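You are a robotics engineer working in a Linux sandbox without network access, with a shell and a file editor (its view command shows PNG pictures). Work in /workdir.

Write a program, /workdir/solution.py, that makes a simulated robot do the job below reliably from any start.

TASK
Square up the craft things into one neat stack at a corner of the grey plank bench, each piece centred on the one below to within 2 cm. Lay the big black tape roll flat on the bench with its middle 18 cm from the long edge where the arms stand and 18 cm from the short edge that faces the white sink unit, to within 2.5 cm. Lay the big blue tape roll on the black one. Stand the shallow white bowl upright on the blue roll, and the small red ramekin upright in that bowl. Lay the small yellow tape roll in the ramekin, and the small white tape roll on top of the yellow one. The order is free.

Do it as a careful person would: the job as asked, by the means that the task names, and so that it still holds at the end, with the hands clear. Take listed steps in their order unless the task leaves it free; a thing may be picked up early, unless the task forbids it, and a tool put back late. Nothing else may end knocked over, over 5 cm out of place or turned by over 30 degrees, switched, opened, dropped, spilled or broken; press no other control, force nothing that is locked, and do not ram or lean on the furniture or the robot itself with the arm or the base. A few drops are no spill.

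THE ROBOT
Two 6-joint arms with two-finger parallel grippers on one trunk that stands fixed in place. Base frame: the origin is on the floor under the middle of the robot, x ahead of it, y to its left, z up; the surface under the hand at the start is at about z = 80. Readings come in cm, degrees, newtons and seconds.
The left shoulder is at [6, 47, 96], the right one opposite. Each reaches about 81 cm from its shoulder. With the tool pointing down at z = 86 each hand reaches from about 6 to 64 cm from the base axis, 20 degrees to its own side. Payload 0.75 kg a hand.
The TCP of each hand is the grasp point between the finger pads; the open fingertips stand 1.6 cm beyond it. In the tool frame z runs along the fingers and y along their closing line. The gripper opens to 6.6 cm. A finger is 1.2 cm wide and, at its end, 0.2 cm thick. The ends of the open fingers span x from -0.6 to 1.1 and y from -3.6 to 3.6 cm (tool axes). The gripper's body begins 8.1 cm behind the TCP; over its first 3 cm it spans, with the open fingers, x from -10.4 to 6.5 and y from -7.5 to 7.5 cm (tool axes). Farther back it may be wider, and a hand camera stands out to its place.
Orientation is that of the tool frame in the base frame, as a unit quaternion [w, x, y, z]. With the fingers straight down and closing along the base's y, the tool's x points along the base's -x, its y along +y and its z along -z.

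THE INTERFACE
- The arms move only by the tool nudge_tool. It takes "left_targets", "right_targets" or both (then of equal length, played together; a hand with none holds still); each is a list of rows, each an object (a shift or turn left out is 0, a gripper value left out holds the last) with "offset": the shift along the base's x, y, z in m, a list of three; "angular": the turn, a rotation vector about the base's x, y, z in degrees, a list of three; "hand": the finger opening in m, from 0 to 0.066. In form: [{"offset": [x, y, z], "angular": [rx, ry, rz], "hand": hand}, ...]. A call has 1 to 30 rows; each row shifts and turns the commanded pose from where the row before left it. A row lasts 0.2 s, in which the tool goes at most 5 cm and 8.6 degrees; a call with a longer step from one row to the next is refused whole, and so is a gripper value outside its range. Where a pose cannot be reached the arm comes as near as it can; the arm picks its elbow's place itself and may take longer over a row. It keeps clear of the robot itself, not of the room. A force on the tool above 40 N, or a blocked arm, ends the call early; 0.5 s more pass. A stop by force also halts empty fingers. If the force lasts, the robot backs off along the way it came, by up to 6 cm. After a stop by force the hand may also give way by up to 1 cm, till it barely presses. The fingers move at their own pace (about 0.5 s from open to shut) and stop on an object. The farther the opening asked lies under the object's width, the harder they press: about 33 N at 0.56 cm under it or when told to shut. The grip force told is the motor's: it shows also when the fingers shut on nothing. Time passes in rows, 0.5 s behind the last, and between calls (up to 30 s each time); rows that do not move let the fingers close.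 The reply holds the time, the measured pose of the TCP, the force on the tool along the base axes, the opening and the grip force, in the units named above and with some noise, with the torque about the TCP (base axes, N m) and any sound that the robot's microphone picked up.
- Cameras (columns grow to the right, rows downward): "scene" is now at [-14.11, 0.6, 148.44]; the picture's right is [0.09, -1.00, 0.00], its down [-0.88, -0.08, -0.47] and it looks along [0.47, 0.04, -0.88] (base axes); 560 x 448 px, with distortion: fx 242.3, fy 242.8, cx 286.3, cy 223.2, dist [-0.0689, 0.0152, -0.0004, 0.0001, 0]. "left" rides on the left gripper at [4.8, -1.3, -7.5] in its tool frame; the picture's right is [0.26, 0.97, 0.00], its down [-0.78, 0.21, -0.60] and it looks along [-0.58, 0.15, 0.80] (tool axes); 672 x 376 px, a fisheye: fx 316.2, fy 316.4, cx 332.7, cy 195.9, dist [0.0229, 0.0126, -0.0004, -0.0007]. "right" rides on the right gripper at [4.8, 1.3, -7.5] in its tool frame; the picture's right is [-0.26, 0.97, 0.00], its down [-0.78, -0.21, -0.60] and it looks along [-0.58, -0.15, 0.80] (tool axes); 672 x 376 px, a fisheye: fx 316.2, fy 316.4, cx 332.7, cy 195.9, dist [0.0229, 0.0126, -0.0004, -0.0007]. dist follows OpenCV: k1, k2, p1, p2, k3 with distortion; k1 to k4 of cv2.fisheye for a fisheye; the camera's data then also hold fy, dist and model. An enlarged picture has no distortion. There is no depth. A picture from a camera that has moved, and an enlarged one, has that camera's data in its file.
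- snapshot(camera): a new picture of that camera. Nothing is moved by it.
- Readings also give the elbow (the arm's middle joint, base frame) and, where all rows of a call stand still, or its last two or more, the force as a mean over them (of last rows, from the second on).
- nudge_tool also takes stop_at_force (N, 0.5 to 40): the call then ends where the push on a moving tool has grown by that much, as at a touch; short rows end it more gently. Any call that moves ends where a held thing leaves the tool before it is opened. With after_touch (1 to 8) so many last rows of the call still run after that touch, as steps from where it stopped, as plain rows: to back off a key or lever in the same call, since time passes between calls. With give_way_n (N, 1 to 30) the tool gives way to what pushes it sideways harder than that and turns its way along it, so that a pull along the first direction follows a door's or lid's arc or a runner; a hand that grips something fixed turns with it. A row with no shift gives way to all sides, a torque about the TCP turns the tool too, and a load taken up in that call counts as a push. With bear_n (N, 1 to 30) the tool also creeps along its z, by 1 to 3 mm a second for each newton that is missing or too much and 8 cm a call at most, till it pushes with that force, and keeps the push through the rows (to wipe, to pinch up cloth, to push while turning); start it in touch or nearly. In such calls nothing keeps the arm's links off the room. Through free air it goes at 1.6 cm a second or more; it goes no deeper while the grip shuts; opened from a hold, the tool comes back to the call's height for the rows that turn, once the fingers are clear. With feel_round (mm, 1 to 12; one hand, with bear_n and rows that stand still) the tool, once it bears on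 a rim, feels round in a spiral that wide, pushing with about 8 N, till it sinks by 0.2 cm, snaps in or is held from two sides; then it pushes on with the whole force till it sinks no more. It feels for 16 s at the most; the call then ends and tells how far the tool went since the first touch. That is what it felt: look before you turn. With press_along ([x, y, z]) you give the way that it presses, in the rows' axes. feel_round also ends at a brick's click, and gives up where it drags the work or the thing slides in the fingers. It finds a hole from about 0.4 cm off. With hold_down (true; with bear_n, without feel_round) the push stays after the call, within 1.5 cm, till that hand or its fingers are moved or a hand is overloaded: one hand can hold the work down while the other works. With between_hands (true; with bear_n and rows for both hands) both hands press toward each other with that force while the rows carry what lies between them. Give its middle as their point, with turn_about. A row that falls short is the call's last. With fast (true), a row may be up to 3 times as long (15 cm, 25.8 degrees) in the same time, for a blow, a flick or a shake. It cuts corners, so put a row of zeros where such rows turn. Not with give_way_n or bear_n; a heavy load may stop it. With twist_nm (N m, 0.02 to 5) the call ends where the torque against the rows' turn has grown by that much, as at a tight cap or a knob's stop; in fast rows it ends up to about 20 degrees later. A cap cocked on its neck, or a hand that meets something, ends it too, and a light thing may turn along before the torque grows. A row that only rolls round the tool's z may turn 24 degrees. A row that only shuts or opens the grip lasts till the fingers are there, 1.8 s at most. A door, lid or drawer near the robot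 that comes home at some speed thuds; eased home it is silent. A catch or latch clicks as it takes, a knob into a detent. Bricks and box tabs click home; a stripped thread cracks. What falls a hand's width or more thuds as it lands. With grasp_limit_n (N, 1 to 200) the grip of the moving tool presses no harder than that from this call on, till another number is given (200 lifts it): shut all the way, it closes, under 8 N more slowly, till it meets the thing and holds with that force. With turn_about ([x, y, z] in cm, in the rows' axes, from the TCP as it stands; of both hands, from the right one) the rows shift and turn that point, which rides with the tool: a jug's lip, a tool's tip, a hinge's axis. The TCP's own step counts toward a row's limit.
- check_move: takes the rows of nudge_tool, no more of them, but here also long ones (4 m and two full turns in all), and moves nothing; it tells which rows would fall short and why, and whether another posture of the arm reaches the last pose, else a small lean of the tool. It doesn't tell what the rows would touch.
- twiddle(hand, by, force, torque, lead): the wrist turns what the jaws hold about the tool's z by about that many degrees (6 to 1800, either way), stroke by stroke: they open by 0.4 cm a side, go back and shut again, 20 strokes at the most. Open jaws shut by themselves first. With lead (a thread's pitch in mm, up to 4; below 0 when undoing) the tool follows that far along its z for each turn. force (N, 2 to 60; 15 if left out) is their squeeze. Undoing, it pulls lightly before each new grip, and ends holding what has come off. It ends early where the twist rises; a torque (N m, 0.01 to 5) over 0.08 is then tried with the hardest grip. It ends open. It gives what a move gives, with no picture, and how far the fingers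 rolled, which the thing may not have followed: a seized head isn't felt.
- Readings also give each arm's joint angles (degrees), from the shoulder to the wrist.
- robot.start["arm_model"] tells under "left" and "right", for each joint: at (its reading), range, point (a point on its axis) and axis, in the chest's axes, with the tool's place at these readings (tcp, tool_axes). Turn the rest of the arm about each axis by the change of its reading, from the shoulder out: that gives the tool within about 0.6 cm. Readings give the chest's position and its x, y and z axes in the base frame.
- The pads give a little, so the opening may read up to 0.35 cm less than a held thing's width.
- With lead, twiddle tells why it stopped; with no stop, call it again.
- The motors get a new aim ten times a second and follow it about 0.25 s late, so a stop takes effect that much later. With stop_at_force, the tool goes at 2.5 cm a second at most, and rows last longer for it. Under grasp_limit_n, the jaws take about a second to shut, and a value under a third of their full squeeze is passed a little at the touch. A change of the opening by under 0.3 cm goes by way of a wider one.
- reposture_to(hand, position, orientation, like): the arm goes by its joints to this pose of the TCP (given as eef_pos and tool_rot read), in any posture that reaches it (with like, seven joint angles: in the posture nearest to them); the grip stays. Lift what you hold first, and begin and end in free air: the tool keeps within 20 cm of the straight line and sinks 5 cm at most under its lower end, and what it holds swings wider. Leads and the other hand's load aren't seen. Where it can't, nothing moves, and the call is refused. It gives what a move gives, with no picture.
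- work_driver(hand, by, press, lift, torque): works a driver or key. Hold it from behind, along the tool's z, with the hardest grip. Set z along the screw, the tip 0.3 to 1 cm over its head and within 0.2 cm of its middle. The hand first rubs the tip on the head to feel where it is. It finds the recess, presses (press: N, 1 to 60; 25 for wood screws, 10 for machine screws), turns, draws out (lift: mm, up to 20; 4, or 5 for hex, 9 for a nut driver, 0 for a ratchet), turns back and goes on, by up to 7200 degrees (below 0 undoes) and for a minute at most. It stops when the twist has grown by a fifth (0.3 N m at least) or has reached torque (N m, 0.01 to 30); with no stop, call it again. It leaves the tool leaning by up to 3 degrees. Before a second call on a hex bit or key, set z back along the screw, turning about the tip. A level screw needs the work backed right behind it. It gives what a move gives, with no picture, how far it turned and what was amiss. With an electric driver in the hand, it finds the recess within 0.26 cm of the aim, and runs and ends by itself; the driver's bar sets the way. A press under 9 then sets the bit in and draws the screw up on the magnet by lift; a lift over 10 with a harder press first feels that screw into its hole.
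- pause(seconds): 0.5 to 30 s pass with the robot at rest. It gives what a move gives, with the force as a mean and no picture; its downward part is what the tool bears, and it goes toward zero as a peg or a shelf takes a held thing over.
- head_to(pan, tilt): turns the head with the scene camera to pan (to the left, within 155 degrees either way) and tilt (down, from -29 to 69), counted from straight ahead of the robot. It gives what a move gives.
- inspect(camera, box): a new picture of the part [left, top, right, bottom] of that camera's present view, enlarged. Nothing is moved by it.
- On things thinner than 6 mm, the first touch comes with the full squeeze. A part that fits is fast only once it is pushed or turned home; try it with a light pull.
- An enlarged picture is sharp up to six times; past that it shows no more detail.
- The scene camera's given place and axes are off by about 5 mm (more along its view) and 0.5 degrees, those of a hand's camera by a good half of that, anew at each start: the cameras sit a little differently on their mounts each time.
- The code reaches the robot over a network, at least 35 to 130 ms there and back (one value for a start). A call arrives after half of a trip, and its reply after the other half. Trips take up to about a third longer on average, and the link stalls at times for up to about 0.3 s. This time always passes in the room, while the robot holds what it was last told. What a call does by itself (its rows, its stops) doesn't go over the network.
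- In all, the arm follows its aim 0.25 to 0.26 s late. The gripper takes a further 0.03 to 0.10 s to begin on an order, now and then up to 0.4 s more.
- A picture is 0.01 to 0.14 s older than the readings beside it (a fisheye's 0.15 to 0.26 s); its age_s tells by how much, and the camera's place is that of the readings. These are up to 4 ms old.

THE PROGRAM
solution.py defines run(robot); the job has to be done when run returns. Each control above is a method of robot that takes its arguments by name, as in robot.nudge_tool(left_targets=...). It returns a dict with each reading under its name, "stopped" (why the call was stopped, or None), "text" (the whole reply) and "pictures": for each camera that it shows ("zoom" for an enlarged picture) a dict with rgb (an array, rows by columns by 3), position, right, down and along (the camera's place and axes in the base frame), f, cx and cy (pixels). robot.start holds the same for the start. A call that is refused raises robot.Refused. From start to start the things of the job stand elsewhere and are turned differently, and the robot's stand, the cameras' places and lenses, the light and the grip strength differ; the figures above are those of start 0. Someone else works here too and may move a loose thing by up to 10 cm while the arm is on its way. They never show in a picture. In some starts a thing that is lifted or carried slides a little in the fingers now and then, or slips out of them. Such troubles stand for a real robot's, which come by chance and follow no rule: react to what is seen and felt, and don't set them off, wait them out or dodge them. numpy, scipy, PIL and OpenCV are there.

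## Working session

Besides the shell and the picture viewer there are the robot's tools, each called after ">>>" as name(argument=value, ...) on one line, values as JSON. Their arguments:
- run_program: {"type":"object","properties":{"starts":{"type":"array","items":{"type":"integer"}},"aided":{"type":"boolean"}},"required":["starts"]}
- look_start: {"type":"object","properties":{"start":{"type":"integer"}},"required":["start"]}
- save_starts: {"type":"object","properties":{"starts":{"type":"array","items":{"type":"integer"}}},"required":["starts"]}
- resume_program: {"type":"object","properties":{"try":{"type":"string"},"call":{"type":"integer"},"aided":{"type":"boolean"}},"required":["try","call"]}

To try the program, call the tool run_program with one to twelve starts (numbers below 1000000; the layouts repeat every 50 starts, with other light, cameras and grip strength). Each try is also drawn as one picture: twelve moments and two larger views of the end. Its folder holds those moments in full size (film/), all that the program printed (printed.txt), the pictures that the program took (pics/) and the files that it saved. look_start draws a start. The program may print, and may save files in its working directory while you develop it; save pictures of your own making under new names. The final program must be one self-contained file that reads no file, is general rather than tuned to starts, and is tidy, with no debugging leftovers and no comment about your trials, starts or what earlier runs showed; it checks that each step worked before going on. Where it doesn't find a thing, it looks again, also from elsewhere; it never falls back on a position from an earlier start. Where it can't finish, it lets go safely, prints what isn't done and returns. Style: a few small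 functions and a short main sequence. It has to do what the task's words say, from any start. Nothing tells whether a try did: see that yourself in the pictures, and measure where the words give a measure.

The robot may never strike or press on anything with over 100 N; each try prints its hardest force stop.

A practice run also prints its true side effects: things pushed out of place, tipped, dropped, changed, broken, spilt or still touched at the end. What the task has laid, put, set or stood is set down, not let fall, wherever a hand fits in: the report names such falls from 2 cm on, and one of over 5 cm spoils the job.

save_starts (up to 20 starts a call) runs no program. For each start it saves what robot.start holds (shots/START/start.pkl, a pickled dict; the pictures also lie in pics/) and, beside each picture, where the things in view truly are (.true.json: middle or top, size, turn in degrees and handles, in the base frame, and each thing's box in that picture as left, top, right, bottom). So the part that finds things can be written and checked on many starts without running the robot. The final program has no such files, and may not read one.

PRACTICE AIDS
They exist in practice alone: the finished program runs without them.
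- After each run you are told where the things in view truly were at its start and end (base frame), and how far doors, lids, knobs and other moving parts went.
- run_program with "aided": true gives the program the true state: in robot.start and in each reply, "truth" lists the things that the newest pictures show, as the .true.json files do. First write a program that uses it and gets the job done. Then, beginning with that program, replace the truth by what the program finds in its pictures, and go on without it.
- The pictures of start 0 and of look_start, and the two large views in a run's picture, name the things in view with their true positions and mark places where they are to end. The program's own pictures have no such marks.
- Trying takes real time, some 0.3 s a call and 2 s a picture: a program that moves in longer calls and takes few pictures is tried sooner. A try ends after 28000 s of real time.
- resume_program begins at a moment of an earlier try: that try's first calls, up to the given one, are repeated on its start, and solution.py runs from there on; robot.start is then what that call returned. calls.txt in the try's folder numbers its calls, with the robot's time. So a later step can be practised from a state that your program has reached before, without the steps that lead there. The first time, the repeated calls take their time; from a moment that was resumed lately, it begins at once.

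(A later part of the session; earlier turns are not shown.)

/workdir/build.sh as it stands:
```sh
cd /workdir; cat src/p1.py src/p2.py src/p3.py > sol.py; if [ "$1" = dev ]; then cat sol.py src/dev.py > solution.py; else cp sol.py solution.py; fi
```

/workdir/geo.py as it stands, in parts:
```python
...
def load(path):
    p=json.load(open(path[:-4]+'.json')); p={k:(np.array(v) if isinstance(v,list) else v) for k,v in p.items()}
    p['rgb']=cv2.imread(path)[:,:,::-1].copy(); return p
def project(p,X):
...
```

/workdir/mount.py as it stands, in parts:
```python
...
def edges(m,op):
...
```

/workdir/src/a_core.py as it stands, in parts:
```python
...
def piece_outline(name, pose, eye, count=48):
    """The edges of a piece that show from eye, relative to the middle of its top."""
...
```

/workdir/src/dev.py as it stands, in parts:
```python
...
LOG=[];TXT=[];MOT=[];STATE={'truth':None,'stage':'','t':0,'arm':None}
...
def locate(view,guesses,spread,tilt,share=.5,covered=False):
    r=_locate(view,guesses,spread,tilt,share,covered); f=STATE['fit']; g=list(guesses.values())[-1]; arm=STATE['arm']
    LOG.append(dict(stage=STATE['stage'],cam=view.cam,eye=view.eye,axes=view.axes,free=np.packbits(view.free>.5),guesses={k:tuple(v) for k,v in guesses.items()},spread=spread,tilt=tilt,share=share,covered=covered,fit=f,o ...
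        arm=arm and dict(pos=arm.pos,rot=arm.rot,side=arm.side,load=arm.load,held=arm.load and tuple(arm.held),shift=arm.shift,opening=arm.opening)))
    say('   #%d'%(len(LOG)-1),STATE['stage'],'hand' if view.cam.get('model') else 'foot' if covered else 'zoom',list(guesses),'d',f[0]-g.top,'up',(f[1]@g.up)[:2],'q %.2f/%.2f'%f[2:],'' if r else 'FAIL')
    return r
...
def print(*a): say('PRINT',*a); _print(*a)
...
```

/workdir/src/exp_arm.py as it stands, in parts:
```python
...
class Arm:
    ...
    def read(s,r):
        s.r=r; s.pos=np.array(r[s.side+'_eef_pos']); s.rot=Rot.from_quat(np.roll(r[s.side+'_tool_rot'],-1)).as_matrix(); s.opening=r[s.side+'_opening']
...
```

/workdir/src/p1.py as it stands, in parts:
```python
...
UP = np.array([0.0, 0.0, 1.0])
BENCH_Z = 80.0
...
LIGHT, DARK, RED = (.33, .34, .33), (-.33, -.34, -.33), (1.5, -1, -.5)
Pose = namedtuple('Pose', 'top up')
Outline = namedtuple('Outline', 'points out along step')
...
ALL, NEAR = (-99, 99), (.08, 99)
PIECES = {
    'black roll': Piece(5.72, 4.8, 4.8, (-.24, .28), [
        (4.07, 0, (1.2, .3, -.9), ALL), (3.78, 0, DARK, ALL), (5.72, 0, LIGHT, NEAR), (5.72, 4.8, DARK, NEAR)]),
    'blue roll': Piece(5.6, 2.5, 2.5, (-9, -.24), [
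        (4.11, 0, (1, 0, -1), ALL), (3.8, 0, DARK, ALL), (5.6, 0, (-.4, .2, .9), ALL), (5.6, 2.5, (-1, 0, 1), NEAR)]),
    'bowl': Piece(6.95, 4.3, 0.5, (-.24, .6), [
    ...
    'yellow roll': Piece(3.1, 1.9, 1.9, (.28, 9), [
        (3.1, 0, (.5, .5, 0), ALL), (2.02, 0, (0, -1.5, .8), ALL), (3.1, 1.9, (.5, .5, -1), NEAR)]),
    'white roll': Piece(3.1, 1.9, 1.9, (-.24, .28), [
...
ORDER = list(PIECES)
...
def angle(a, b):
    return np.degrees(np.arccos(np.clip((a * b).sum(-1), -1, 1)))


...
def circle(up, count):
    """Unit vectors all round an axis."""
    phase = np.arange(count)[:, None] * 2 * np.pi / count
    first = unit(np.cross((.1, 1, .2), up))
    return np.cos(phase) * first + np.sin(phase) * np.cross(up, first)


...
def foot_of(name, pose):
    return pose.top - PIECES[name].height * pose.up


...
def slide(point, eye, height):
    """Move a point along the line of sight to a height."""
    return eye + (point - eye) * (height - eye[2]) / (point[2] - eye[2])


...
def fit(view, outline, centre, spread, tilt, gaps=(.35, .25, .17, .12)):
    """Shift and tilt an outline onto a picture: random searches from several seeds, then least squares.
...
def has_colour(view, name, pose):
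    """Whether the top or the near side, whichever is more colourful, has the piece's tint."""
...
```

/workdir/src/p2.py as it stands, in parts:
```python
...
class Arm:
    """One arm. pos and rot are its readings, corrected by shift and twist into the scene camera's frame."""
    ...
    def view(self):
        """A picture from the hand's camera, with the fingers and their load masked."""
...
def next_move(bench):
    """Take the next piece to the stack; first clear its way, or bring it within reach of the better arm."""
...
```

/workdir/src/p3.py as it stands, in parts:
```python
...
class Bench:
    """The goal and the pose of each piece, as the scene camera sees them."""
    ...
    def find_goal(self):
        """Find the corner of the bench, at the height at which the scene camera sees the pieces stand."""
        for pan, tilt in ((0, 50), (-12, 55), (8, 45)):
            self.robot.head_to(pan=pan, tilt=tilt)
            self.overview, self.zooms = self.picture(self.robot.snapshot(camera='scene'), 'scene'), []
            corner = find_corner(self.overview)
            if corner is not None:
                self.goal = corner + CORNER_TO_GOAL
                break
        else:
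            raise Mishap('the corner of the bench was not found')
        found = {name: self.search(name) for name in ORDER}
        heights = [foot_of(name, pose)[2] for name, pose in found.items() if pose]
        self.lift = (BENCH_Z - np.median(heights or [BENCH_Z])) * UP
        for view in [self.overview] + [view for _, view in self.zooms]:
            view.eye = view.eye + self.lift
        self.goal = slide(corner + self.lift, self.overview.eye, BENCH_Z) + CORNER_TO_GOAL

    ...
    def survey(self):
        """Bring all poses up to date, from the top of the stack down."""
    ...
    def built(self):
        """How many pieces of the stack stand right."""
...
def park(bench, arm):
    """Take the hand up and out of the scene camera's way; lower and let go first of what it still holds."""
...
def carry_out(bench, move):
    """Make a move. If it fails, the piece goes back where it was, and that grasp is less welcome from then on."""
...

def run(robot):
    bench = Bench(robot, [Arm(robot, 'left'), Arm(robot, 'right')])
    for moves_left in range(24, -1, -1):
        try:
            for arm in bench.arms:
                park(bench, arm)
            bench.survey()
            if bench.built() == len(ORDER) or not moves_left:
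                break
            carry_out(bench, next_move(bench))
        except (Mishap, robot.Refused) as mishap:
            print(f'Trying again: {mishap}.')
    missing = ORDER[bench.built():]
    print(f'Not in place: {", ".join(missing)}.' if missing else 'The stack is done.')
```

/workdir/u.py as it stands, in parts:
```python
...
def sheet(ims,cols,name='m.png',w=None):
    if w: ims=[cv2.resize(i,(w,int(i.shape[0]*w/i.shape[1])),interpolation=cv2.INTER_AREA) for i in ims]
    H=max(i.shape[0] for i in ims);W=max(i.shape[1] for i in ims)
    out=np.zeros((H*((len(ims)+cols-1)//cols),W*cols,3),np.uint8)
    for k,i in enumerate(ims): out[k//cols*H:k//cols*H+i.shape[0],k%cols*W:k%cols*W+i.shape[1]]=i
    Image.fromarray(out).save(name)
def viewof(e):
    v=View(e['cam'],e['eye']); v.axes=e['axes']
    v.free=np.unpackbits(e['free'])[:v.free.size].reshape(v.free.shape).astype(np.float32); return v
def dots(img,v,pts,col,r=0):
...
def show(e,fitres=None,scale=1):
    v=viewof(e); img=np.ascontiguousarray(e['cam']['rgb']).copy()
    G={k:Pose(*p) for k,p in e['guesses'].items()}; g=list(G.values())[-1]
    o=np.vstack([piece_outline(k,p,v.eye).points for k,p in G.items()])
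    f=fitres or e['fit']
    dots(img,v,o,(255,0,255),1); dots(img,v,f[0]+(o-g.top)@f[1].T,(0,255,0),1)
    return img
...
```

>>> resume_program(try="018_start203", call=177, aided=true)

```text
start 203: the program ran to its end; ended at 4894 s after 885 calls; force stops 0; side effects: none; picture: runs/019_start203/film.png
truly, at the start (base frame, cm): duct tape middle [32.4, -2.3, 82.4], turned -9.0 degrees; bench top top [62.5, 47.0, 80.0], turned -90.0 degrees; masking tape middle [58.3, -23.3, 81.2], turned 161.0 degrees; shallow bowl middle [57.3, 9.1, 82.2], turned -16.0 degrees; ramekin middle [63.5, -7.9, 82.3], turned -76.0 degrees; dish top [57.3, 9.1, 80.5], turned -16.0 degrees; insulating tape middle [42.9, 15.6, 80.9], turned 112.0 degrees; insulating tape middle [28.3, -29.9, 80.9], turned -177.0 degrees
truly, at the end (base frame, cm): duct tape middle [38.7, -15.0, 82.4], turned -30.0 degrees; bench top top [62.5, 47.0, 80.0], turned -90.0 degrees; masking tape middle [38.5, -15.1, 86.0], turned 177.0 degrees; shallow bowl middle [39.0, -15.3, 89.5], turned -14.0 degrees; ramekin middle [38.6, -15.0, 90.1], turned -42.0 degrees; dish top [39.0, -15.3, 87.8], turned -14.0 degrees; insulating tape middle [38.8, -14.5, 89.5], turned 48.0 degrees; ramekin top [38.6, -15.0, 88.6], turned -42.0 degrees; insulating tape middle [28.3, -29.9, 80.9], turned -177.0 degrees
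truly, parts that move: air pump dial turns from 0 (shut) to 90 (open) degrees: 0 at the start, 0 to 0 on the way, 0 at the end
Trying again: the black roll was not found.
Trying again: the black roll was not found.
Trying again: the black roll was not found.
Trying again: the black roll was not found.
Trying again: the black roll was not found.
Trying again: the black roll was not found.
Trying again: the black roll was not found.
Trying again: the black roll was not found.
Trying again: the black roll was not found.
Trying again: the black roll was not found.
Trying again: the black roll was not found.
Trying again: the black roll was not found.
Trying again: the black roll was not found.
Trying again: the black roll was not found.
Trying again: the black roll was not found.
Trying again: the black roll was not found.
Trying again: the black roll was not found.
Trying again: the black roll was not found.
Trying again: the black roll was not found.
Trying again: the black roll was not found.
Trying again: the black roll was not found.
Trying again: the black roll was not found.
Trying again: the black roll was not found.
Trying again: the black roll was not found.
Not in place: black roll, blue roll, bowl, ramekin, yellow roll, white roll.
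```

```bash
cd /workdir && ls -la runs/019_start203 | head -12; grep -v '^ *[0-9]* *c[0-9]' runs/019_start203/log.txt | grep -v FAIL | cut -c1-180 | head -34; echo ...; grep "yellow" runs/019_start203/log.txt | head -8 | cut -c1-150
```

```text
total 382644
drwxr-xr-x  4 agent agent      4096 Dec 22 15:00 .
drwxr-xr-x 65 agent agent      4096 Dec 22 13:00 ..
-rw-r--r--  1 agent agent     23776 Jan  1  1970 calls.txt
drwxr-xr-x  2 agent agent      4096 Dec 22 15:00 film
-rw-r--r--  1 agent agent   1223064 Jan  1  1970 film.png
-rw-r--r--  1 agent agent 388392955 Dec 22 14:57 log.pkl
-rw-r--r--  1 agent agent    322700 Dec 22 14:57 log.txt
-rw-r--r--  1 agent agent   1747523 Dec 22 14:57 mot.pkl
drwxr-xr-x  2 agent agent     36864 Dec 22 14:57 pics
-rw-r--r--  1 agent agent      1134 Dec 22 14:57 printed.txt
-rw-r--r--  1 agent agent     46577 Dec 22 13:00 solution.py
 268    #28 survey zoom ['bowl'] d [-0.18  0.04  0.14] up [-0.  0.] q 0.98/1.00 
 268    #33 survey zoom ['ramekin'] d [-0.02 -0.12 -0.28] up [-0.01  0.01] q 0.78/1.00 
 268    #34 survey zoom ['yellow roll'] d [ 0.05 -0.08  0.15] up [0. 0.] q 0.90/1.00 
 268    #44 survey zoom ['yellow roll'] d [ 0.84 -0.87 -1.83] up [0. 0.] q 0.90/1.00 
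 268    #46 survey zoom ['white roll'] d [-0.34 -0.09  0.13] up [0. 0.] q 1.00/1.00 
 350    #83 survey zoom ['yellow roll'] d [-1.14  0.1   1.18] up [0.   0.01] q 0.71/1.00 
 350    #84 survey zoom ['ramekin'] d [-0.1  -0.02  0.07] up [-0.01  0.01] q 0.78/1.00 
 350    #85 survey zoom ['bowl'] d [ 0.13 -0.26  0.01] up [-0.  0.] q 0.98/1.00 
 469 built 0 goal [ 34.78 -11.4   80.  ] yel[ 38.4 -14.5  83.1]~0 ram[ 38.7 -15.   84.6] bow[ 38.5 -15.3  84.3]
 469 PRINT Trying again: the black roll was not found.
 522    #194 survey zoom ['yellow roll'] d [ 0.79 -0.27 -0.72] up [ 0.05 -0.06] q 0.58/1.00 
 522    #195 survey zoom ['ramekin'] d [ 0.02  0.02 -0.  ] up [-0.01  0.01] q 0.80/1.00 
 522    #196 survey zoom ['bowl'] d [ 0.05  0.01 -0.04] up [-0.  0.] q 0.97/1.00 
 640 built 0 goal [ 34.78 -11.4   80.  ] yel[ 39.2 -14.8  82.4]~4 ram[ 38.8 -15.   84.6] bow[ 38.5 -15.2  84.3]
 640 PRINT Trying again: the black roll was not found.
 694    #305 survey zoom ['yellow roll'] d [ 0.15 -0.04 -0.16] up [ 0.06 -0.06] q 0.61/1.00 
 694    #306 survey zoom ['ramekin'] d [-0.  0.  0.] up [-0.01  0.01] q 0.78/1.00 
 694    #307 survey zoom ['bowl'] d [ 0.04 -0.01 -0.04] up [-0.  0.] q 0.97/1.00 
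 814 built 0 goal [ 34.78 -11.4   80.  ] yel[ 39.4 -14.8  82.2]~5 ram[ 38.8 -15.   84.6] bow[ 38.5 -15.2  84.3]
 814 PRINT Trying again: the black roll was not found.
 866    #416 survey zoom ['yellow roll'] d [-0.4   0.13  0.08] up [0.09 0.02] q 0.51/1.00 
 866    #417 survey zoom ['ramekin'] d [-0.  0.  0.] up [-0.01  0.01] q 0.80/1.00 
 866    #418 survey zoom ['bowl'] d [ 0.03 -0.01 -0.04] up [-0.  0.] q 0.97/1.00 
 987 built 0 goal [ 34.78 -11.4   80.  ] yel[ 39.  -14.7  82.3]~5 ram[ 38.8 -15.   84.6] bow[ 38.5 -15.2  84.3]
 987 PRINT Trying again: the black roll was not found.
1041    #527 survey zoom ['yellow roll'] d [-0.2   0.05  0.15] up [0.14 0.04] q 0.51/1.00 
1041    #528 survey zoom ['ramekin'] d [-0.01  0.    0.01] up [-0.01  0.01] q 0.78/1.00 
1041    #529 survey zoom ['bowl'] d [ 0.04 -0.01 -0.04] up [-0.  0.] q 0.97/1.00 
1162 built 0 goal [ 34.78 -11.4   80.  ] yel[ 38.8 -14.6  82.4]~8 ram[ 38.8 -15.   84.6] bow[ 38.5 -15.2  84.3]
1162 PRINT Trying again: the black roll was not found.
1280    #668 survey hand ['yellow roll'] d [ 0.34  0.38 -0.44] up [0.03 0.04] q 0.61/0.62 
1280    #669 survey zoom ['ramekin'] d [ 0.   -0.   -0.01] up [-0.01  0.01] q 0.80/1.00 
1280    #670 survey zoom ['bowl'] d [ 0.04 -0.01 -0.04] up [-0.  0.] q 0.97/1.00 
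1404 built 0 goal [ 34.78 -11.4   80.  ] yel[ 38.6 -15.7  90.5] ram[ 38.8 -15.   84.6] bow[ 38.5 -15.2  84.3]
...
 268    #34 survey zoom ['yellow roll'] d [ 0.05 -0.08  0.15] up [0. 0.] q 0.90/1.00 
 268    #35 survey zoom ['yellow roll'] d [-4.18  1.27  4.84] up [-0.04 -0.02] q 0.56/1.00 FAIL
 268    #36 survey zoom ['yellow roll'] d [-0.27  0.05  0.07] up [-0.01 -0.05] q 0.22/1.00 FAIL
 268    #37 survey zoom ['yellow roll'] d [-3.96 -0.5   4.72] up [ 0.13 -0.11] q 0.27/1.00 FAIL
 268    #38 survey zoom ['yellow roll'] d [ 0.27 -0.21 -0.43] up [ 0.06 -0.05] q 0.57/1.00 FAIL
 268    #39 survey zoom ['yellow roll'] d [ 3.27 -2.74 -4.98] up [ 0.15 -0.02] q 0.42/1.00 FAIL
 268    #40 survey zoom ['yellow roll'] d [-0.08  0.44 -0.26] up [ 0.24 -0.06] q 0.31/1.00 FAIL
 268    #41 survey zoom ['yellow roll'] d [ 3.82  1.14 -0.23] up [0.09 0.02] q 0.51/1.00 FAIL
```

```bash
cd /workdir && cat > t22.py <<'E'
from u import *
L=pickle.load(open('runs/019_start203/log.pkl','rb'))
keep=[L[k] for k in (83,194,305,416,527,668,34)]
pickle.dump(keep,open('yel.pkl','wb'))
ims=[]
for e in keep[:6]:
    ims.append(e['cam']['rgb'].copy() if len(ims) in(0,3) else show(e))
sheet(ims,3,w=520)
e=keep[1]; v=viewof(e); f=e['fit']; print(e['cam']['rgb'].shape)
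E
python3 t22.py && rm runs/019_start203/log.pkl && rm -rf runs/019_start203/pics
```

```text
(445, 560, 3)
```

View /workdir/m.png

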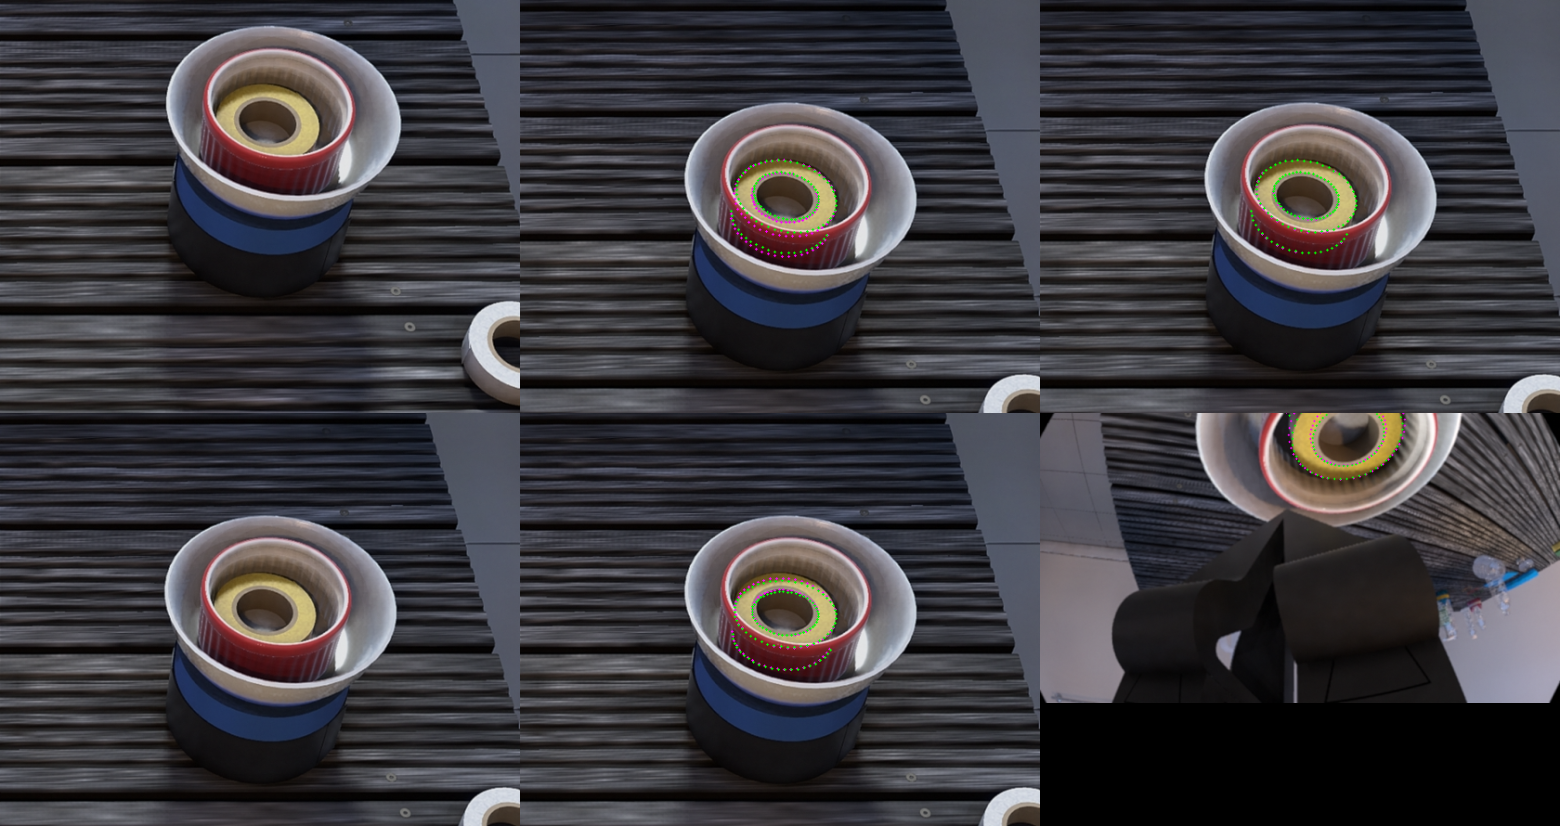

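```bash
cd /workdir && cat > t23.py <<'E'
from u import *
K=pickle.load(open('yel.pkl','rb'))
base=PIECES['yellow roll']; E=base.edges
V={'old':E,'nofoot':E[:2],'nofoot+hole':E[:2]+[(1.78,0,DARK,ALL)],
   'split':[(3.1,0,(.5,.5,-.5),(-99,.08)),(3.1,0,(.5,.5,0),NEAR),E[1]]}
rng=np.random.default_rng(1)
for vn,ed in V.items():
    PIECES['yellow roll']=base._replace(edges=ed); out=[]
    for e in K[:5]:
        v=viewof(e); true=K[0]['fit'][0]
        for k in range(6):
            g=Pose(true+rng.normal(0,.5,3),UP)
            t,R,q,s=fit(v,piece_outline('yellow roll',g,v.eye),g.top,(2,2,1.5),8)
            out.append((q,angle(R@UP,UP),*(slide(t,v.eye,true[2])-true)[:2],t[2]-true[2]))
    out=np.array(out); print(vn,'q',np.percentile(out[:,0],[0,20,50,100]),'tilt',np.percentile(out[:,1],[50,80,100]),'xy max',abs(out[:,2:4]).max(),'z',np.percentile(out[:,4],[0,50,100]))
E
python3 t23.py
```

```text
old q [0.47 0.5  0.59 0.7 ] tilt [4.41 6.86 9.29] xy max 0.24918443017405423 z [-1.06 -0.25  0.06]
nofoot q [0.7  0.74 0.82 0.83] tilt [0.4  5.02 5.31] xy max 0.20434045667605716 z [-1.07 -0.08  0.04]
nofoot+hole q [0.81 0.83 0.83 0.84] tilt [0.35 0.43 0.54] xy max 0.03244811773043921 z [-0.41 -0.33 -0.23]
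split q [0.72 0.74 0.81 0.83] tilt [0.38 5.12 5.39] xy max 0.20397054803339643 z [-0.6  -0.1   0.03]
```

```bash
cd /workdir && cat > t24.py <<'E'
from u import *
K=pickle.load(open('yel.pkl','rb'))
base=PIECES['yellow roll']; PIECES['yellow roll']=base._replace(edges=base.edges[:2])
for e,name in ((K[0],'yellow roll'),(K[5],'yellow roll'),(K[6],'white roll')):
    v=viewof(e); g=Pose(e['fit'][0],UP)
    t,R,q,s=fit(v,piece_outline(name,g,v.eye),g.top,(.3,.3,.3),2)
    out=circle(R@UP,48); print(name,t,q,s,angle(R@UP,UP))
    for r,step in ((1.78,DARK),(2.02,PIECES[name].edges[1][2]),(3.1,PIECES[name].edges[0][2])):
        o=Outline(t+r*out,out,np.cross(R@UP,out),np.tile(step,(48,1)))
        found,n,w,seen=v.edges(o.points,o,4)
        px=((v.project(o.points+.1*out)-v.project(o.points))*n).sum(1)/.1
        d=((found-v.project(o.points))*n).sum(1)/px
        print('  ',r,'median %.3f'%(r+np.median(d[w>.5])),(w>.5).sum(),(r+d)[::4].round(2))
E
python3 t24.py
```

```text
yellow roll [ 38.44 -14.51  83.08] 0.84375 1.0 0.2607838938511436
   1.78 median 1.721 46 [1.73 1.74 1.73 1.72 1.72 1.72 1.49 1.71 1.72 1.72 1.71 1.73]
   2.02 median 2.026 25 [1.73 1.74 2.03 2.03 1.77 1.74 2.04 1.76 2.03 2.02 2.03 1.72]
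   3.1 median 3.090 41 [3.07 3.09 3.05 3.3  2.85 2.87 2.93 3.04 3.1  3.09 3.1  3.08]
yellow roll [ 38.73 -15.42  90.05] 0.7083333333333334 0.7083333333333334 2.470226427709307
   1.78 median 1.712 38 [1.72 1.7  1.7  1.7  1.72 1.72 1.72 1.66 1.6  1.71 1.71 1.71]
   2.02 median 2.025 31 [2.02 2.03 1.76 2.02 2.03 2.02 1.99 1.85 1.88 2.02 2.03 2.03]
   3.1 median 3.094 32 [3.09 3.09 3.07 3.13 3.11 3.1  2.94 2.94 2.94 3.09 3.12 3.09]
white roll [ 27.95 -29.78  82.05] 1.0 1.0 0.11118612193485296
   1.78 median 1.716 48 [1.71 1.72 1.71 1.7  1.71 1.71 1.72 1.7  1.71 1.72 1.72 1.73]
   2.02 median 2.021 25 [1.74 2.02 2.02 2.04 1.75 1.74 1.75 2.02 2.02 2.03 1.74 1.72]
   3.1 median 3.097 48 [3.1  3.1  3.09 3.13 3.09 3.1  3.1  3.1  3.1  3.1  3.1  3.11]
```

```bash
cd /workdir && python3 - <<'E'
def sub(f,a,b):
    s=open(f).read(); assert s.count(a)==1,(f,a,s.count(a)); open(f,'w').write(s.replace(a,b))
P1,P2,P3='src/p1.py','src/p2.py','src/p3.py'
sub(P1,"(2.02, 0, (0, -1.5, .8), ALL), (3.1, 1.9, (.5, .5, -1), NEAR)]),","(2.02, 0, (0, -1.5, .8), ALL), (1.72, 0, DARK, ALL)]),")
sub(P3,'''        heights = [foot_of(name, pose)[2] for name, pose in found.items() if pose]
        self.lift = (BENCH_Z - np.median(heights or [BENCH_Z])) * UP
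''','''        errors = [BENCH_Z - foot_of(name, pose)[2] for name, pose in found.items() if pose]
        self.lift = np.median([error for error in errors if abs(error) < 2.5] or [0]) * UP
''')
s=open(P3).read(); a=s.index('def run(robot):')
s=s[:a]+'''def run(robot):
    bench = Bench(robot, [Arm(robot, 'left'), Arm(robot, 'right')])
    moves_left, retries_left = 24, 4
    while retries_left >= 0:
        try:
            for arm in bench.arms:
                park(bench, arm)
            bench.survey()
            if bench.built() == len(ORDER) or not moves_left or not retries_left:
                break
            moves_left -= 1
            carry_out(bench, next_move(bench))
        except (Mishap, robot.Refused) as mishap:
            print(f'Looking again: {mishap}.')
            retries_left -= 1
    missing = ORDER[bench.built():]
    print(f'Not in place: {", ".join(missing)}.' if missing else 'The stack is done.')
'''
open(P3,'w').write(s)
sub('src/dev.py',"LOG.append(dict(stage=STATE['stage'],cam=view.cam,","view.__dict__.setdefault('small',{**view.cam,'rgb':cv2.imencode('.jpg',np.ascontiguousarray(view.cam['rgb']),[1,96,cv2.IMWRITE_JPEG_SAMPLING_FACTOR,cv2.IMWRITE_JPEG_SAMPLING_FACTOR_444])[1]})\n    LOG.append(dict(stage=STATE['stage'],cam=view.small,")
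sub('u.py',"def viewof(e):\n","def viewof(e):\n    if e['cam']['rgb'].ndim<3: e['cam']['rgb']=cv2.imdecode(e['cam']['rgb'],1)\n")
E
bash build.sh dev; python3 - <<'E'
import cv2,numpy as np,solution
print(cv2.__version__,cv2.imencode('.jpg',np.zeros((50,50,3),np.uint8),[1,96,cv2.IMWRITE_JPEG_SAMPLING_FACTOR,cv2.IMWRITE_JPEG_SAMPLING_FACTOR_444])[1].shape)
E
cat > t25.py <<'E'
from u import *
K=pickle.load(open('yel.pkl','rb')); rng=np.random.default_rng(1); out=[]
for e in K[:5]:
    v=viewof(e); true=np.array([38.44,-14.51,83.08])
    for k in range(8):
        g=Pose(true+rng.normal(0,.5,3),UP)
        t,R,q,s=fit(v,piece_outline('yellow roll',g,v.eye),g.top,(2,2,1.5),8)
        out.append((q,angle(R@UP,UP),*(t-true),has_colour(v,'yellow roll',Pose(t,R@UP))))
print(np.percentile(out,[0,50,100],axis=0))
E
python3 t25.py
```

```text
4.12.0 (714,)
[[ 0.85  0.25 -0.05  0.   -0.06  1.  ]
 [ 0.85  0.29  0.04  0.01 -0.03  1.  ]
 [ 0.87  0.33  0.07  0.02  0.07  1.  ]]
```

>>> run_program(starts=[231,232,234,235,236,237,238,239,241,242,243,244])

```text
start 231: the program ran to its end; ended at 286 s after 215 calls; force stops 0; side effects: none; picture: runs/020_start231/film.png
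truly, at the start (base frame, cm): duct tape middle [31.6, 1.2, 82.4], turned -91.0 degrees; bench top top [62.5, 47.0, 80.0], turned -90.0 degrees; masking tape middle [59.3, -26.8, 81.2], turned -146.0 degrees; shallow bowl middle [64.4, 7.3, 82.2], turned -104.0 degrees; ramekin middle [66.0, -11.6, 82.3], turned -15.0 degrees; dish top [64.4, 7.3, 80.5], turned -104.0 degrees; insulating tape middle [49.9, 15.0, 80.9], turned -158.0 degrees; insulating tape middle [30.8, -28.7, 80.9], turned 59.0 degrees
truly, at the end (base frame, cm): duct tape middle [38.6, -14.8, 82.4], turned -108.0 degrees; bench top top [62.5, 47.0, 80.0], turned -90.0 degrees; masking tape middle [38.5, -14.5, 86.0], turned -121.0 degrees; shallow bowl middle [39.0, -14.6, 89.5], turned -136.0 degrees; ramekin middle [38.7, -14.2, 90.1], turned 38.0 degrees; dish top [39.0, -14.6, 87.8], turned -136.0 degrees; insulating tape middle [38.9, -13.8, 89.5], turned 133.0 degrees; ramekin top [38.7, -14.2, 88.6], turned 38.0 degrees; insulating tape middle [38.8, -14.1, 91.4], turned 97.0 degrees
truly, parts that move: air pump dial turns from 0 (shut) to 90 (open) degrees: 0 at the start, 0 to 0 on the way, 0 at the end
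The stack is done.
blaR5 bluR10 bowL35 ramR40 yelL0* yelR0 whiR5

start 232: the program ran to its end; ended at 353 s after 244 calls; force stops 0; side effects: none; picture: runs/020_start232/film.png
truly, at the start (base frame, cm): duct tape middle [35.4, 0.9, 82.4], turned 26.0 degrees; masking tape middle [67.7, -18.9, 81.2], turned -95.0 degrees; shallow bowl middle [54.7, 18.3, 82.2], turned 173.0 degrees; ramekin middle [59.3, -5.9, 82.3], turned 83.0 degrees; dish top [54.7, 18.3, 80.5], turned 173.0 degrees; insulating tape middle [37.8, 18.9, 80.9], turned -65.0 degrees; ramekin top [59.3, -5.9, 80.8], turned 83.0 degrees; insulating tape middle [36.0, -22.4, 80.9], turned -79.0 degrees
truly, at the end (base frame, cm): duct tape middle [43.4, -10.1, 82.4], turned 25.0 degrees; bench top top [67.5, 52.0, 80.0], turned -90.0 degrees; masking tape middle [43.1, -9.9, 86.0], turned -40.0 degrees; shallow bowl middle [43.4, -9.9, 89.5], turned -157.0 degrees; ramekin middle [43.1, -9.4, 90.1], turned 175.0 degrees; dish top [43.4, -9.9, 87.8], turned -157.0 degrees; insulating tape middle [43.2, -9.2, 89.5], turned -173.0 degrees; ramekin top [43.1, -9.4, 88.6], turned 175.0 degrees; insulating tape middle [43.2, -9.4, 91.4], turned -42.0 degrees
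truly, parts that move: air pump dial turns from 0 (shut) to 90 (open) degrees: 0 at the start, 0 to 0 on the way, 0 at the end
The stack is done.
blaR10 bluR35 ramR30* bowL25 ramR10 yelL0* yelR5 whiR10

start 234: the program ran to its end; ended at 285 s after 206 calls; force stops 0; side effects: none; picture: runs/020_start234/film.png
truly, at the start (base frame, cm): duct tape middle [34.5, -1.6, 82.4], turned 10.0 degrees; bench top top [62.5, 47.0, 80.0], turned -90.0 degrees; masking tape middle [67.8, -24.7, 81.2], turned -75.0 degrees; shallow bowl middle [62.7, 4.5, 82.2], turned -3.0 degrees; ramekin middle [62.1, -9.8, 82.3], turned 179.0 degrees; dish top [62.7, 4.5, 80.5], turned -3.0 degrees; insulating tape middle [46.8, 14.4, 80.9], turned 4.0 degrees; ramekin top [62.1, -9.8, 80.8], turned 179.0 degrees; insulating tape middle [46.7, -28.1, 80.9], turned -85.0 degrees
truly, at the end (base frame, cm): duct tape middle [38.6, -15.1, 82.4], turned 2.0 degrees; bench top top [62.5, 47.0, 80.0], turned -90.0 degrees; masking tape middle [38.7, -14.8, 86.0], turned -16.0 degrees; shallow bowl middle [38.9, -15.0, 89.5], turned -34.0 degrees; ramekin middle [38.8, -15.0, 90.1], turned -138.0 degrees; dish top [38.9, -15.0, 87.8], turned -34.0 degrees; insulating tape middle [38.9, -14.8, 89.5], turned -58.0 degrees; ramekin top [38.8, -15.0, 88.6], turned -138.0 degrees; insulating tape middle [38.8, -14.7, 91.4], turned -18.0 degrees
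The stack is done.
blaR5 bluR25 bowL35 ramR30 yelL0* yelR0 whiR0

start 235: the program ran to its end; ended at 285 s after 209 calls; force stops 0; side effects: none; picture: runs/020_start235/film.png
truly, at the start (base frame, cm): duct tape middle [31.2, -11.6, 82.4], turned 12.0 degrees; bench top top [62.5, 47.0, 80.0], turned -90.0 degrees; masking tape middle [62.8, -22.5, 81.2], turned -19.0 degrees; shallow bowl middle [65.7, 10.6, 82.2], turned -9.0 degrees; ramekin middle [63.9, -7.7, 82.3], turned -27.0 degrees; dish top [65.7, 10.6, 80.5], turned -9.0 degrees; insulating tape middle [39.1, 15.3, 80.9], turned -54.0 degrees; ramekin top [63.9, -7.7, 80.8], turned -27.0 degrees; insulating tape middle [28.0, -27.9, 80.9], turned 13.0 degrees
truly, at the end (base frame, cm): duct tape middle [38.6, -14.8, 82.4], turned -3.0 degrees; bench top top [62.5, 47.0, 80.0], turned -90.0 degrees; masking tape middle [38.7, -14.8, 86.0], turned 32.0 degrees; shallow bowl middle [39.0, -15.0, 89.5], turned -39.0 degrees; ramekin middle [39.1, -14.4, 90.1], turned 12.0 degrees; dish top [39.0, -15.0, 87.8], turned -39.0 degrees; insulating tape middle [39.2, -14.3, 89.5], turned -110.0 degrees; ramekin top [39.1, -14.4, 88.6], turned 12.0 degrees; insulating tape middle [39.1, -14.4, 91.4], turned 62.0 degrees
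truly, parts that move: air pump dial turns from 0 (shut) to 90 (open) degrees: 0 at the start, 0 to 0 on the way, 0 at the end
The stack is done.
blaR0 bluR20 bowL35 ramR40 yelL0* yelR0 whiR0

start 236: the program ran to its end; ended at 351 s after 250 calls; force stops 0; side effects: none; picture: runs/020_start236/film.png
truly, at the start (base frame, cm): duct tape middle [25.1, 8.1, 82.4], turned -111.0 degrees; bench top top [62.5, 57.0, 80.0], turned -90.0 degrees; masking tape middle [57.9, -15.6, 81.2], turned -173.0 degrees; shallow bowl middle [52.7, 20.6, 82.2], turned -99.0 degrees; ramekin middle [55.6, -1.6, 82.3], turned -56.0 degrees; dish top [52.7, 20.6, 80.5], turned -99.0 degrees; insulating tape middle [33.3, 28.4, 80.9], turned -46.0 degrees; ramekin top [55.6, -1.6, 80.8], turned -56.0 degrees; insulating tape middle [36.0, -17.9, 80.9], turned 66.0 degrees
truly, at the end (base frame, cm): duct tape middle [38.6, -5.3, 82.4], turned -83.0 degrees; bench top top [62.5, 57.0, 80.0], turned -90.0 degrees; masking tape middle [38.8, -4.9, 86.0], turned -126.0 degrees; shallow bowl middle [38.8, -5.0, 89.5], turned -74.0 degrees; ramekin middle [38.3, -4.8, 90.1], turned -15.0 degrees; dish top [38.8, -5.0, 87.8], turned -74.0 degrees; insulating tape middle [38.2, -4.3, 89.5], turned -164.0 degrees; ramekin top [38.3, -4.8, 88.6], turned -15.0 degrees; insulating tape middle [38.4, -4.6, 91.4], turned 137.0 degrees
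truly, parts that move: air pump dial turns from 0 (shut) to 90 (open) degrees: 0 at the start, 0 to 0 on the way, 0 at the end
Trying again: the black roll is not where it was.
The stack is done.
blaR10 blaL15 bluR15 whiR0* bowL5 ramR30 yelL5* yelR5 whiR5

start 237: the program ran to its end; ended at 245 s after 179 calls; force stops 0; side effects: none; picture: runs/020_start237/film.png
truly, at the start (base frame, cm): duct tape middle [25.4, 8.2, 82.4], turned 38.0 degrees; bench top top [62.5, 62.0, 80.0], turned -90.0 degrees; masking tape middle [53.6, -12.1, 81.2], turned -1.0 degrees; shallow bowl middle [57.8, 25.4, 82.2], turned 2.0 degrees; ramekin middle [62.2, 4.8, 82.3], turned -58.0 degrees; dish top [57.8, 25.4, 80.5], turned 2.0 degrees; insulating tape middle [35.4, 32.2, 80.9], turned -97.0 degrees; insulating tape middle [37.5, -14.9, 80.9], turned -90.0 degrees
truly, at the end (base frame, cm): duct tape middle [38.7, 0.0, 82.4], turned 47.0 degrees; bench top top [62.5, 62.0, 80.0], turned -90.0 degrees; masking tape middle [38.5, -0.1, 86.0], turned 18.0 degrees; shallow bowl middle [39.0, -0.2, 89.5], turned -19.0 degrees; ramekin middle [38.7, -0.3, 90.1], turned -116.0 degrees; dish top [39.0, -0.2, 87.8], turned -19.0 degrees; insulating tape middle [38.6, -0.3, 89.5], turned -124.0 degrees; ramekin top [38.7, -0.3, 88.6], turned -116.0 degrees; insulating tape middle [38.7, -0.3, 91.4], turned -65.0 degrees
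truly, parts that move: air pump dial turns from 0 (shut) to 90 (open) degrees: 0 at the start, 0 to 0 on the way, 0 at the end
The stack is done.
blaL10 bluR15 bowL10 ramL40 yelL10 whiR10

start 238: the program ran to its end; ended at 1335 s after 658 calls; force stops 19, the hardest at 51 N; side effects: dish was dropped, not set down; shallow bowl was let fall 5 cm into its place; picture: runs/020_start238/film.png
truly, at the start (base frame, cm): duct tape middle [36.0, 4.0, 82.4], turned -90.0 degrees; bench top top [62.5, 52.0, 80.0], turned -90.0 degrees; masking tape middle [66.2, -22.2, 81.2], turned -145.0 degrees; shallow bowl middle [65.7, 16.3, 82.2], turned -173.0 degrees; ramekin middle [53.8, -7.1, 82.3], turned -72.0 degrees; dish top [65.7, 16.3, 80.5], turned -173.0 degrees; insulating tape middle [42.7, 24.7, 80.9], turned 122.0 degrees; ramekin top [53.8, -7.1, 80.8], turned -72.0 degrees; insulating tape middle [28.5, -25.1, 80.9], turned -18.0 degrees
truly, at the end (base frame, cm): duct tape middle [35.1, -6.7, 82.4], turned -64.0 degrees; bench top top [62.5, 52.0, 80.0], turned -90.0 degrees; masking tape middle [29.8, 6.3, 81.2], turned 49.0 degrees; shallow bowl middle [47.7, -8.6, 82.2], turned 95.0 degrees; ramekin middle [48.1, -8.3, 82.8], turned -80.0 degrees; dish top [47.7, -8.6, 80.5], turned 95.0 degrees; insulating tape middle [44.8, 3.5, 80.9], turned 16.0 degrees; ramekin top [48.1, -8.3, 81.3], turned -80.0 degrees; insulating tape middle [28.5, -25.1, 80.9], turned -18.0 degrees
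truly, parts that move: air pump dial turns from 0 (shut) to 90 (open) degrees: 0 at the start, 0 to 0 on the way, 0 at the end
where it was.
STOPPED pick c227 (right hand): the force on the tool passed its limit 
Trying again: the fingers met something on their way to the yellow roll.
Trying again: the fingers met something on their way to the ramekin.
STOPPED pick c262 (right hand): the force on the tool passed its limit 
STOPPED pick c266 (right hand): the force on the tool passed its limit 
Trying again: the fingers met something on their way to the yellow roll.
STOPPED pick c415 (right hand): the force on the tool passed its limit 
Trying again: the fingers met something on their way to the yellow roll.
STOPPED pick c437 (right hand): the force on the tool passed its limit 
Trying again: the fingers met something on their way to the yellow roll.
STOPPED pick c456 (right hand): the force on the tool passed its limit 
Trying again: the fingers met something on their way to the yellow roll.
STOPPED pick c476 (right hand): the force on the tool passed its limit 
Trying again: the right hand did not get to where it was sent.
STOPPED pick c497 (right hand): the force on the tool passed its limit 
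Trying again: the fingers met something on their way to the yellow roll.
Trying again: the yellow roll is not where it was.
STOPPED place c578 (left hand): the force on the tool passed its limit a
STOPPED place c579 (left hand): the force on the tool passed its limit a
STOPPED place c580 (left hand): the force on the tool passed its limit a
Trying again: the left arm was stopped on its way.
STOPPED place c608 (left hand): the force on the tool passed its limit a
STOPPED place c609 (left hand): the force on the tool passed its limit a
STOPPED place c610 (left hand): the force on the tool passed its limit a
Trying again: the left arm was stopped on its way.
STOPPED place c612 (left hand): the force on the tool passed its limit a
STOPPED place c613 (left hand): the force on the tool passed its limit a
STOPPED place c615 (left hand): the force on the tool passed its limit a
STOPPED place c617 (left hand): the force on the tool passed its limit a
Looking again: the left hand did not get to where it was sent.
STOPPED park c619 (left hand): the force on the tool changed by as much
STOPPED place c638 (left hand): the force on the tool passed its limit a
Not in place: black roll, blue roll, bowl, ramekin, yellow roll, white roll.
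blaR10 bluR25 bowL25 bowL35 ramR20 yelL0* yelR0 whiR0 yelR0 ramR15* yelR0* blaR0 bluR10 yelR0* yelR0* yelR0* yelR0* yelR10* bluR15* yelR20* yelR20* bowL40* bowL35* bowL25*

start 239: the program ran to its end; ended at 287 s after 213 calls; force stops 0; side effects: none; picture: runs/020_start239/film.png
truly, at the start (base frame, cm): duct tape middle [26.0, -0.5, 82.4], turned -158.0 degrees; bench top top [62.5, 52.0, 80.0], turned -90.0 degrees; masking tape middle [59.5, -16.3, 81.2], turned 172.0 degrees; shallow bowl middle [52.9, 19.9, 82.2], turned 177.0 degrees; ramekin middle [55.8, -2.0, 82.3], turned 118.0 degrees; dish top [52.9, 19.9, 80.5], turned 177.0 degrees; insulating tape middle [26.4, 15.4, 80.9], turned -163.0 degrees; ramekin top [55.8, -2.0, 80.8], turned 118.0 degrees; insulating tape middle [30.0, -25.3, 80.9], turned 34.0 degrees
truly, at the end (base frame, cm): duct tape middle [38.7, -10.0, 82.4], turned 179.0 degrees; bench top top [62.5, 52.0, 80.0], turned -90.0 degrees; masking tape middle [38.7, -9.9, 86.0], turned -137.0 degrees; shallow bowl middle [39.0, -9.8, 89.5], turned -170.0 degrees; ramekin middle [38.6, -9.8, 90.1], turned 140.0 degrees; dish top [39.0, -9.8, 87.8], turned -170.0 degrees; insulating tape middle [38.7, -9.5, 89.5], turned 136.0 degrees; ramekin top [38.6, -9.8, 88.6], turned 140.0 degrees; insulating tape middle [38.7, -9.5, 91.4], turned 74.0 degrees
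truly, parts that move: air pump dial turns from 0 (shut) to 90 (open) degrees: 0 at the start, 0 to 0 on the way, 0 at the end
The stack is done.
blaR0 bluR15 bowL15 ramR35 yelL0* yelR0 whiR0

start 241: the program ran to its end; ended at 317 s after 227 calls; force stops 0; side effects: none; picture: runs/020_start241/film.png
truly, at the start (base frame, cm): duct tape middle [35.9, 18.4, 82.4], turned 0.0 degrees; bench top top [62.5, 62.0, 80.0], turned -90.0 degrees; masking tape middle [56.8, -11.1, 81.2], turned -82.0 degrees; shallow bowl middle [52.6, 34.5, 82.2], turned -35.0 degrees; ramekin middle [58.6, 3.4, 82.3], turned -177.0 degrees; dish top [52.6, 34.5, 80.5], turned -35.0 degrees; insulating tape middle [35.9, 36.2, 80.9], turned -84.0 degrees; ramekin top [58.6, 3.4, 80.8], turned -177.0 degrees; insulating tape middle [37.2, -13.9, 80.9], turned -49.0 degrees
truly, at the end (base frame, cm): duct tape middle [38.5, 0.0, 82.4], turned -13.0 degrees; bench top top [62.5, 62.0, 80.0], turned -90.0 degrees; masking tape middle [38.6, -0.2, 86.0], turned -28.0 degrees; shallow bowl middle [39.0, -0.4, 89.5], turned -43.0 degrees; ramekin middle [38.8, -0.6, 90.1], turned 131.0 degrees; dish top [39.0, -0.4, 87.8], turned -43.0 degrees; insulating tape middle [38.8, -0.5, 89.5], turned -119.0 degrees; ramekin top [38.8, -0.6, 88.6], turned 131.0 degrees; insulating tape middle [38.9, -0.3, 91.4], turned -65.0 degrees
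truly, parts that move: air pump dial turns from 0 (shut) to 90 (open) degrees: 0 at the start, 0 to 0 on the way, 0 at the end
Trying again: the blue roll is not where it was.
The stack is done.
blaL10 bluR20 bluR35 whiR0* bowL10 ramL35 yelL10 whiR10

start 242: the program ran to its end; ended at 737 s after 302 calls; force stops 2, the hardest at 40 N; side effects: dish tipped; ramekin tipped; ramekin was dropped, not set down; masking tape doesn't lie flat; ramekin was let fall 10 cm into its place; picture: runs/020_start242/film.png
truly, at the start (base frame, cm): duct tape middle [38.7, 5.1, 82.4], turned -179.0 degrees; bench top top [62.5, 57.0, 80.0], turned -90.0 degrees; masking tape middle [68.1, -13.0, 81.2], turned -46.0 degrees; shallow bowl middle [55.1, 22.4, 82.2], turned 122.0 degrees; ramekin middle [53.4, -2.3, 82.3], turned -28.0 degrees; dish top [55.1, 22.4, 80.5], turned 122.0 degrees; insulating tape middle [23.4, 25.6, 80.9], turned -10.0 degrees; ramekin top [53.4, -2.3, 80.8], turned -28.0 degrees; insulating tape middle [37.3, -18.4, 80.9], turned -63.0 degrees
truly, at the end (base frame, cm): duct tape middle [39.0, -5.0, 82.4], turned -158.0 degrees; bench top top [62.5, 57.0, 80.0], turned -90.0 degrees; masking tape middle [33.5, -5.1, 85.1], turned 15.0 degrees; shallow bowl middle [28.0, -6.2, 84.7], turned 148.0 degrees; ramekin middle [47.9, -3.4, 84.5], turned -43.0 degrees; dish top [29.0, -6.2, 83.4], turned 148.0 degrees; insulating tape middle [23.4, 25.6, 80.9], turned -10.0 degrees; ramekin top [46.8, -3.5, 83.5], turned -43.0 degrees; insulating tape middle [27.2, -20.7, 80.9], turned -22.0 degrees
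truly, parts that move: air pump dial turns from 0 (shut) to 90 (open) degrees: 0 at the start, 0 to 0 on the way, 0 at the end
Trying again: the black roll is not where it was.
Trying again: the blue roll is not where it was.
Looking again: the left hand did not get to where it was sent.
STOPPED park c177 (left hand): the force on the tool passed its limit a
STOPPED park c178 (left hand): the force on the tool passed its limit a
Looking again: the blue roll was not found.
Looking again: the blue roll was not found.
Looking again: the blue roll was not found.
Not in place: blue roll, bowl, ramekin, yellow roll, white roll.
blaR15 blaR5 bluR40 whiR0* bowL15 ramL40

start 243: the program ran to its end; ended at 319 s after 235 calls; force stops 0; side effects: none; picture: runs/020_start243/film.png
truly, at the start (base frame, cm): duct tape middle [36.9, -5.7, 82.4], turned -11.0 degrees; bench top top [62.5, 47.0, 80.0], turned -90.0 degrees; masking tape middle [60.9, -26.4, 81.2], turned -15.0 degrees; shallow bowl middle [54.7, 19.7, 82.2], turned -104.0 degrees; ramekin middle [63.9, -10.6, 82.3], turned 98.0 degrees; dish top [54.7, 19.7, 80.5], turned -104.0 degrees; insulating tape middle [37.7, 24.9, 80.9], turned -96.0 degrees; insulating tape middle [42.3, -28.5, 80.9], turned 54.0 degrees
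truly, at the end (base frame, cm): duct tape middle [38.5, -14.9, 82.4], turned -25.0 degrees; bench top top [62.5, 47.0, 80.0], turned -90.0 degrees; masking tape middle [38.6, -14.7, 86.0], turned 26.0 degrees; shallow bowl middle [38.8, -14.8, 89.5], turned -74.0 degrees; ramekin middle [38.3, -14.7, 90.1], turned 141.0 degrees; dish top [38.8, -14.8, 87.8], turned -74.0 degrees; insulating tape middle [38.4, -14.6, 89.5], turned -167.0 degrees; ramekin top [38.3, -14.7, 88.6], turned 141.0 degrees; insulating tape middle [38.7, -14.6, 91.4], turned 44.0 degrees
truly, parts that move: air pump dial turns from 0 (shut) to 90 (open) degrees: 0 at the start, 0 to 0 on the way, 0 at the end
Trying again: the black roll is not where it was.
The stack is done.
blaR0 blaR10 bluR10 bowL25 ramR35 yelL0* yelR0 whiR5

start 244: the program ran to its end; ended at 441 s after 193 calls; force stops 0; side effects: none; picture: runs/020_start244/film.png
truly, at the start (base frame, cm): duct tape middle [39.7, 10.4, 82.4], turned 90.0 degrees; bench top top [62.5, 47.0, 80.0], turned -90.0 degrees; masking tape middle [67.8, -26.3, 81.2], turned 76.0 degrees; shallow bowl middle [61.8, 8.9, 82.2], turned -82.0 degrees; ramekin middle [65.8, -12.1, 82.3], turned 168.0 degrees; dish top [61.8, 8.9, 80.5], turned -82.0 degrees; insulating tape middle [47.0, 21.2, 80.9], turned -5.0 degrees; insulating tape middle [50.3, -22.6, 80.9], turned -43.0 degrees
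truly, at the end (base frame, cm): duct tape middle [38.6, -14.9, 82.4], turned 109.0 degrees; bench top top [62.5, 47.0, 80.0], turned -90.0 degrees; masking tape middle [38.5, -14.8, 86.0], turned 132.0 degrees; shallow bowl middle [38.7, -15.2, 89.5], turned -98.0 degrees; ramekin middle [71.5, -6.6, 82.3], turned 168.0 degrees; dish top [38.7, -15.2, 87.8], turned -98.0 degrees; insulating tape middle [47.0, 21.2, 80.9], turned -5.0 degrees; ramekin top [71.5, -6.6, 80.8], turned 168.0 degrees; insulating tape middle [50.3, -22.6, 80.9], turned -43.0 degrees
truly, parts that move: air pump dial turns from 0 (shut) to 90 (open) degrees: 0 at the start, 0 to 0 on the way, 0 at the end
Trying again: the ramekin is not where it was.
Looking again: no arm can take the ramekin to the stack.
Looking again: no arm can take the ramekin to the stack.
Looking again: no arm can take the ramekin to the stack.
Looking again: no arm can take the ramekin to the stack.
Not in place: ramekin, yellow roll, white roll.
blaR30 bluR25 bowL35 ramR35
```

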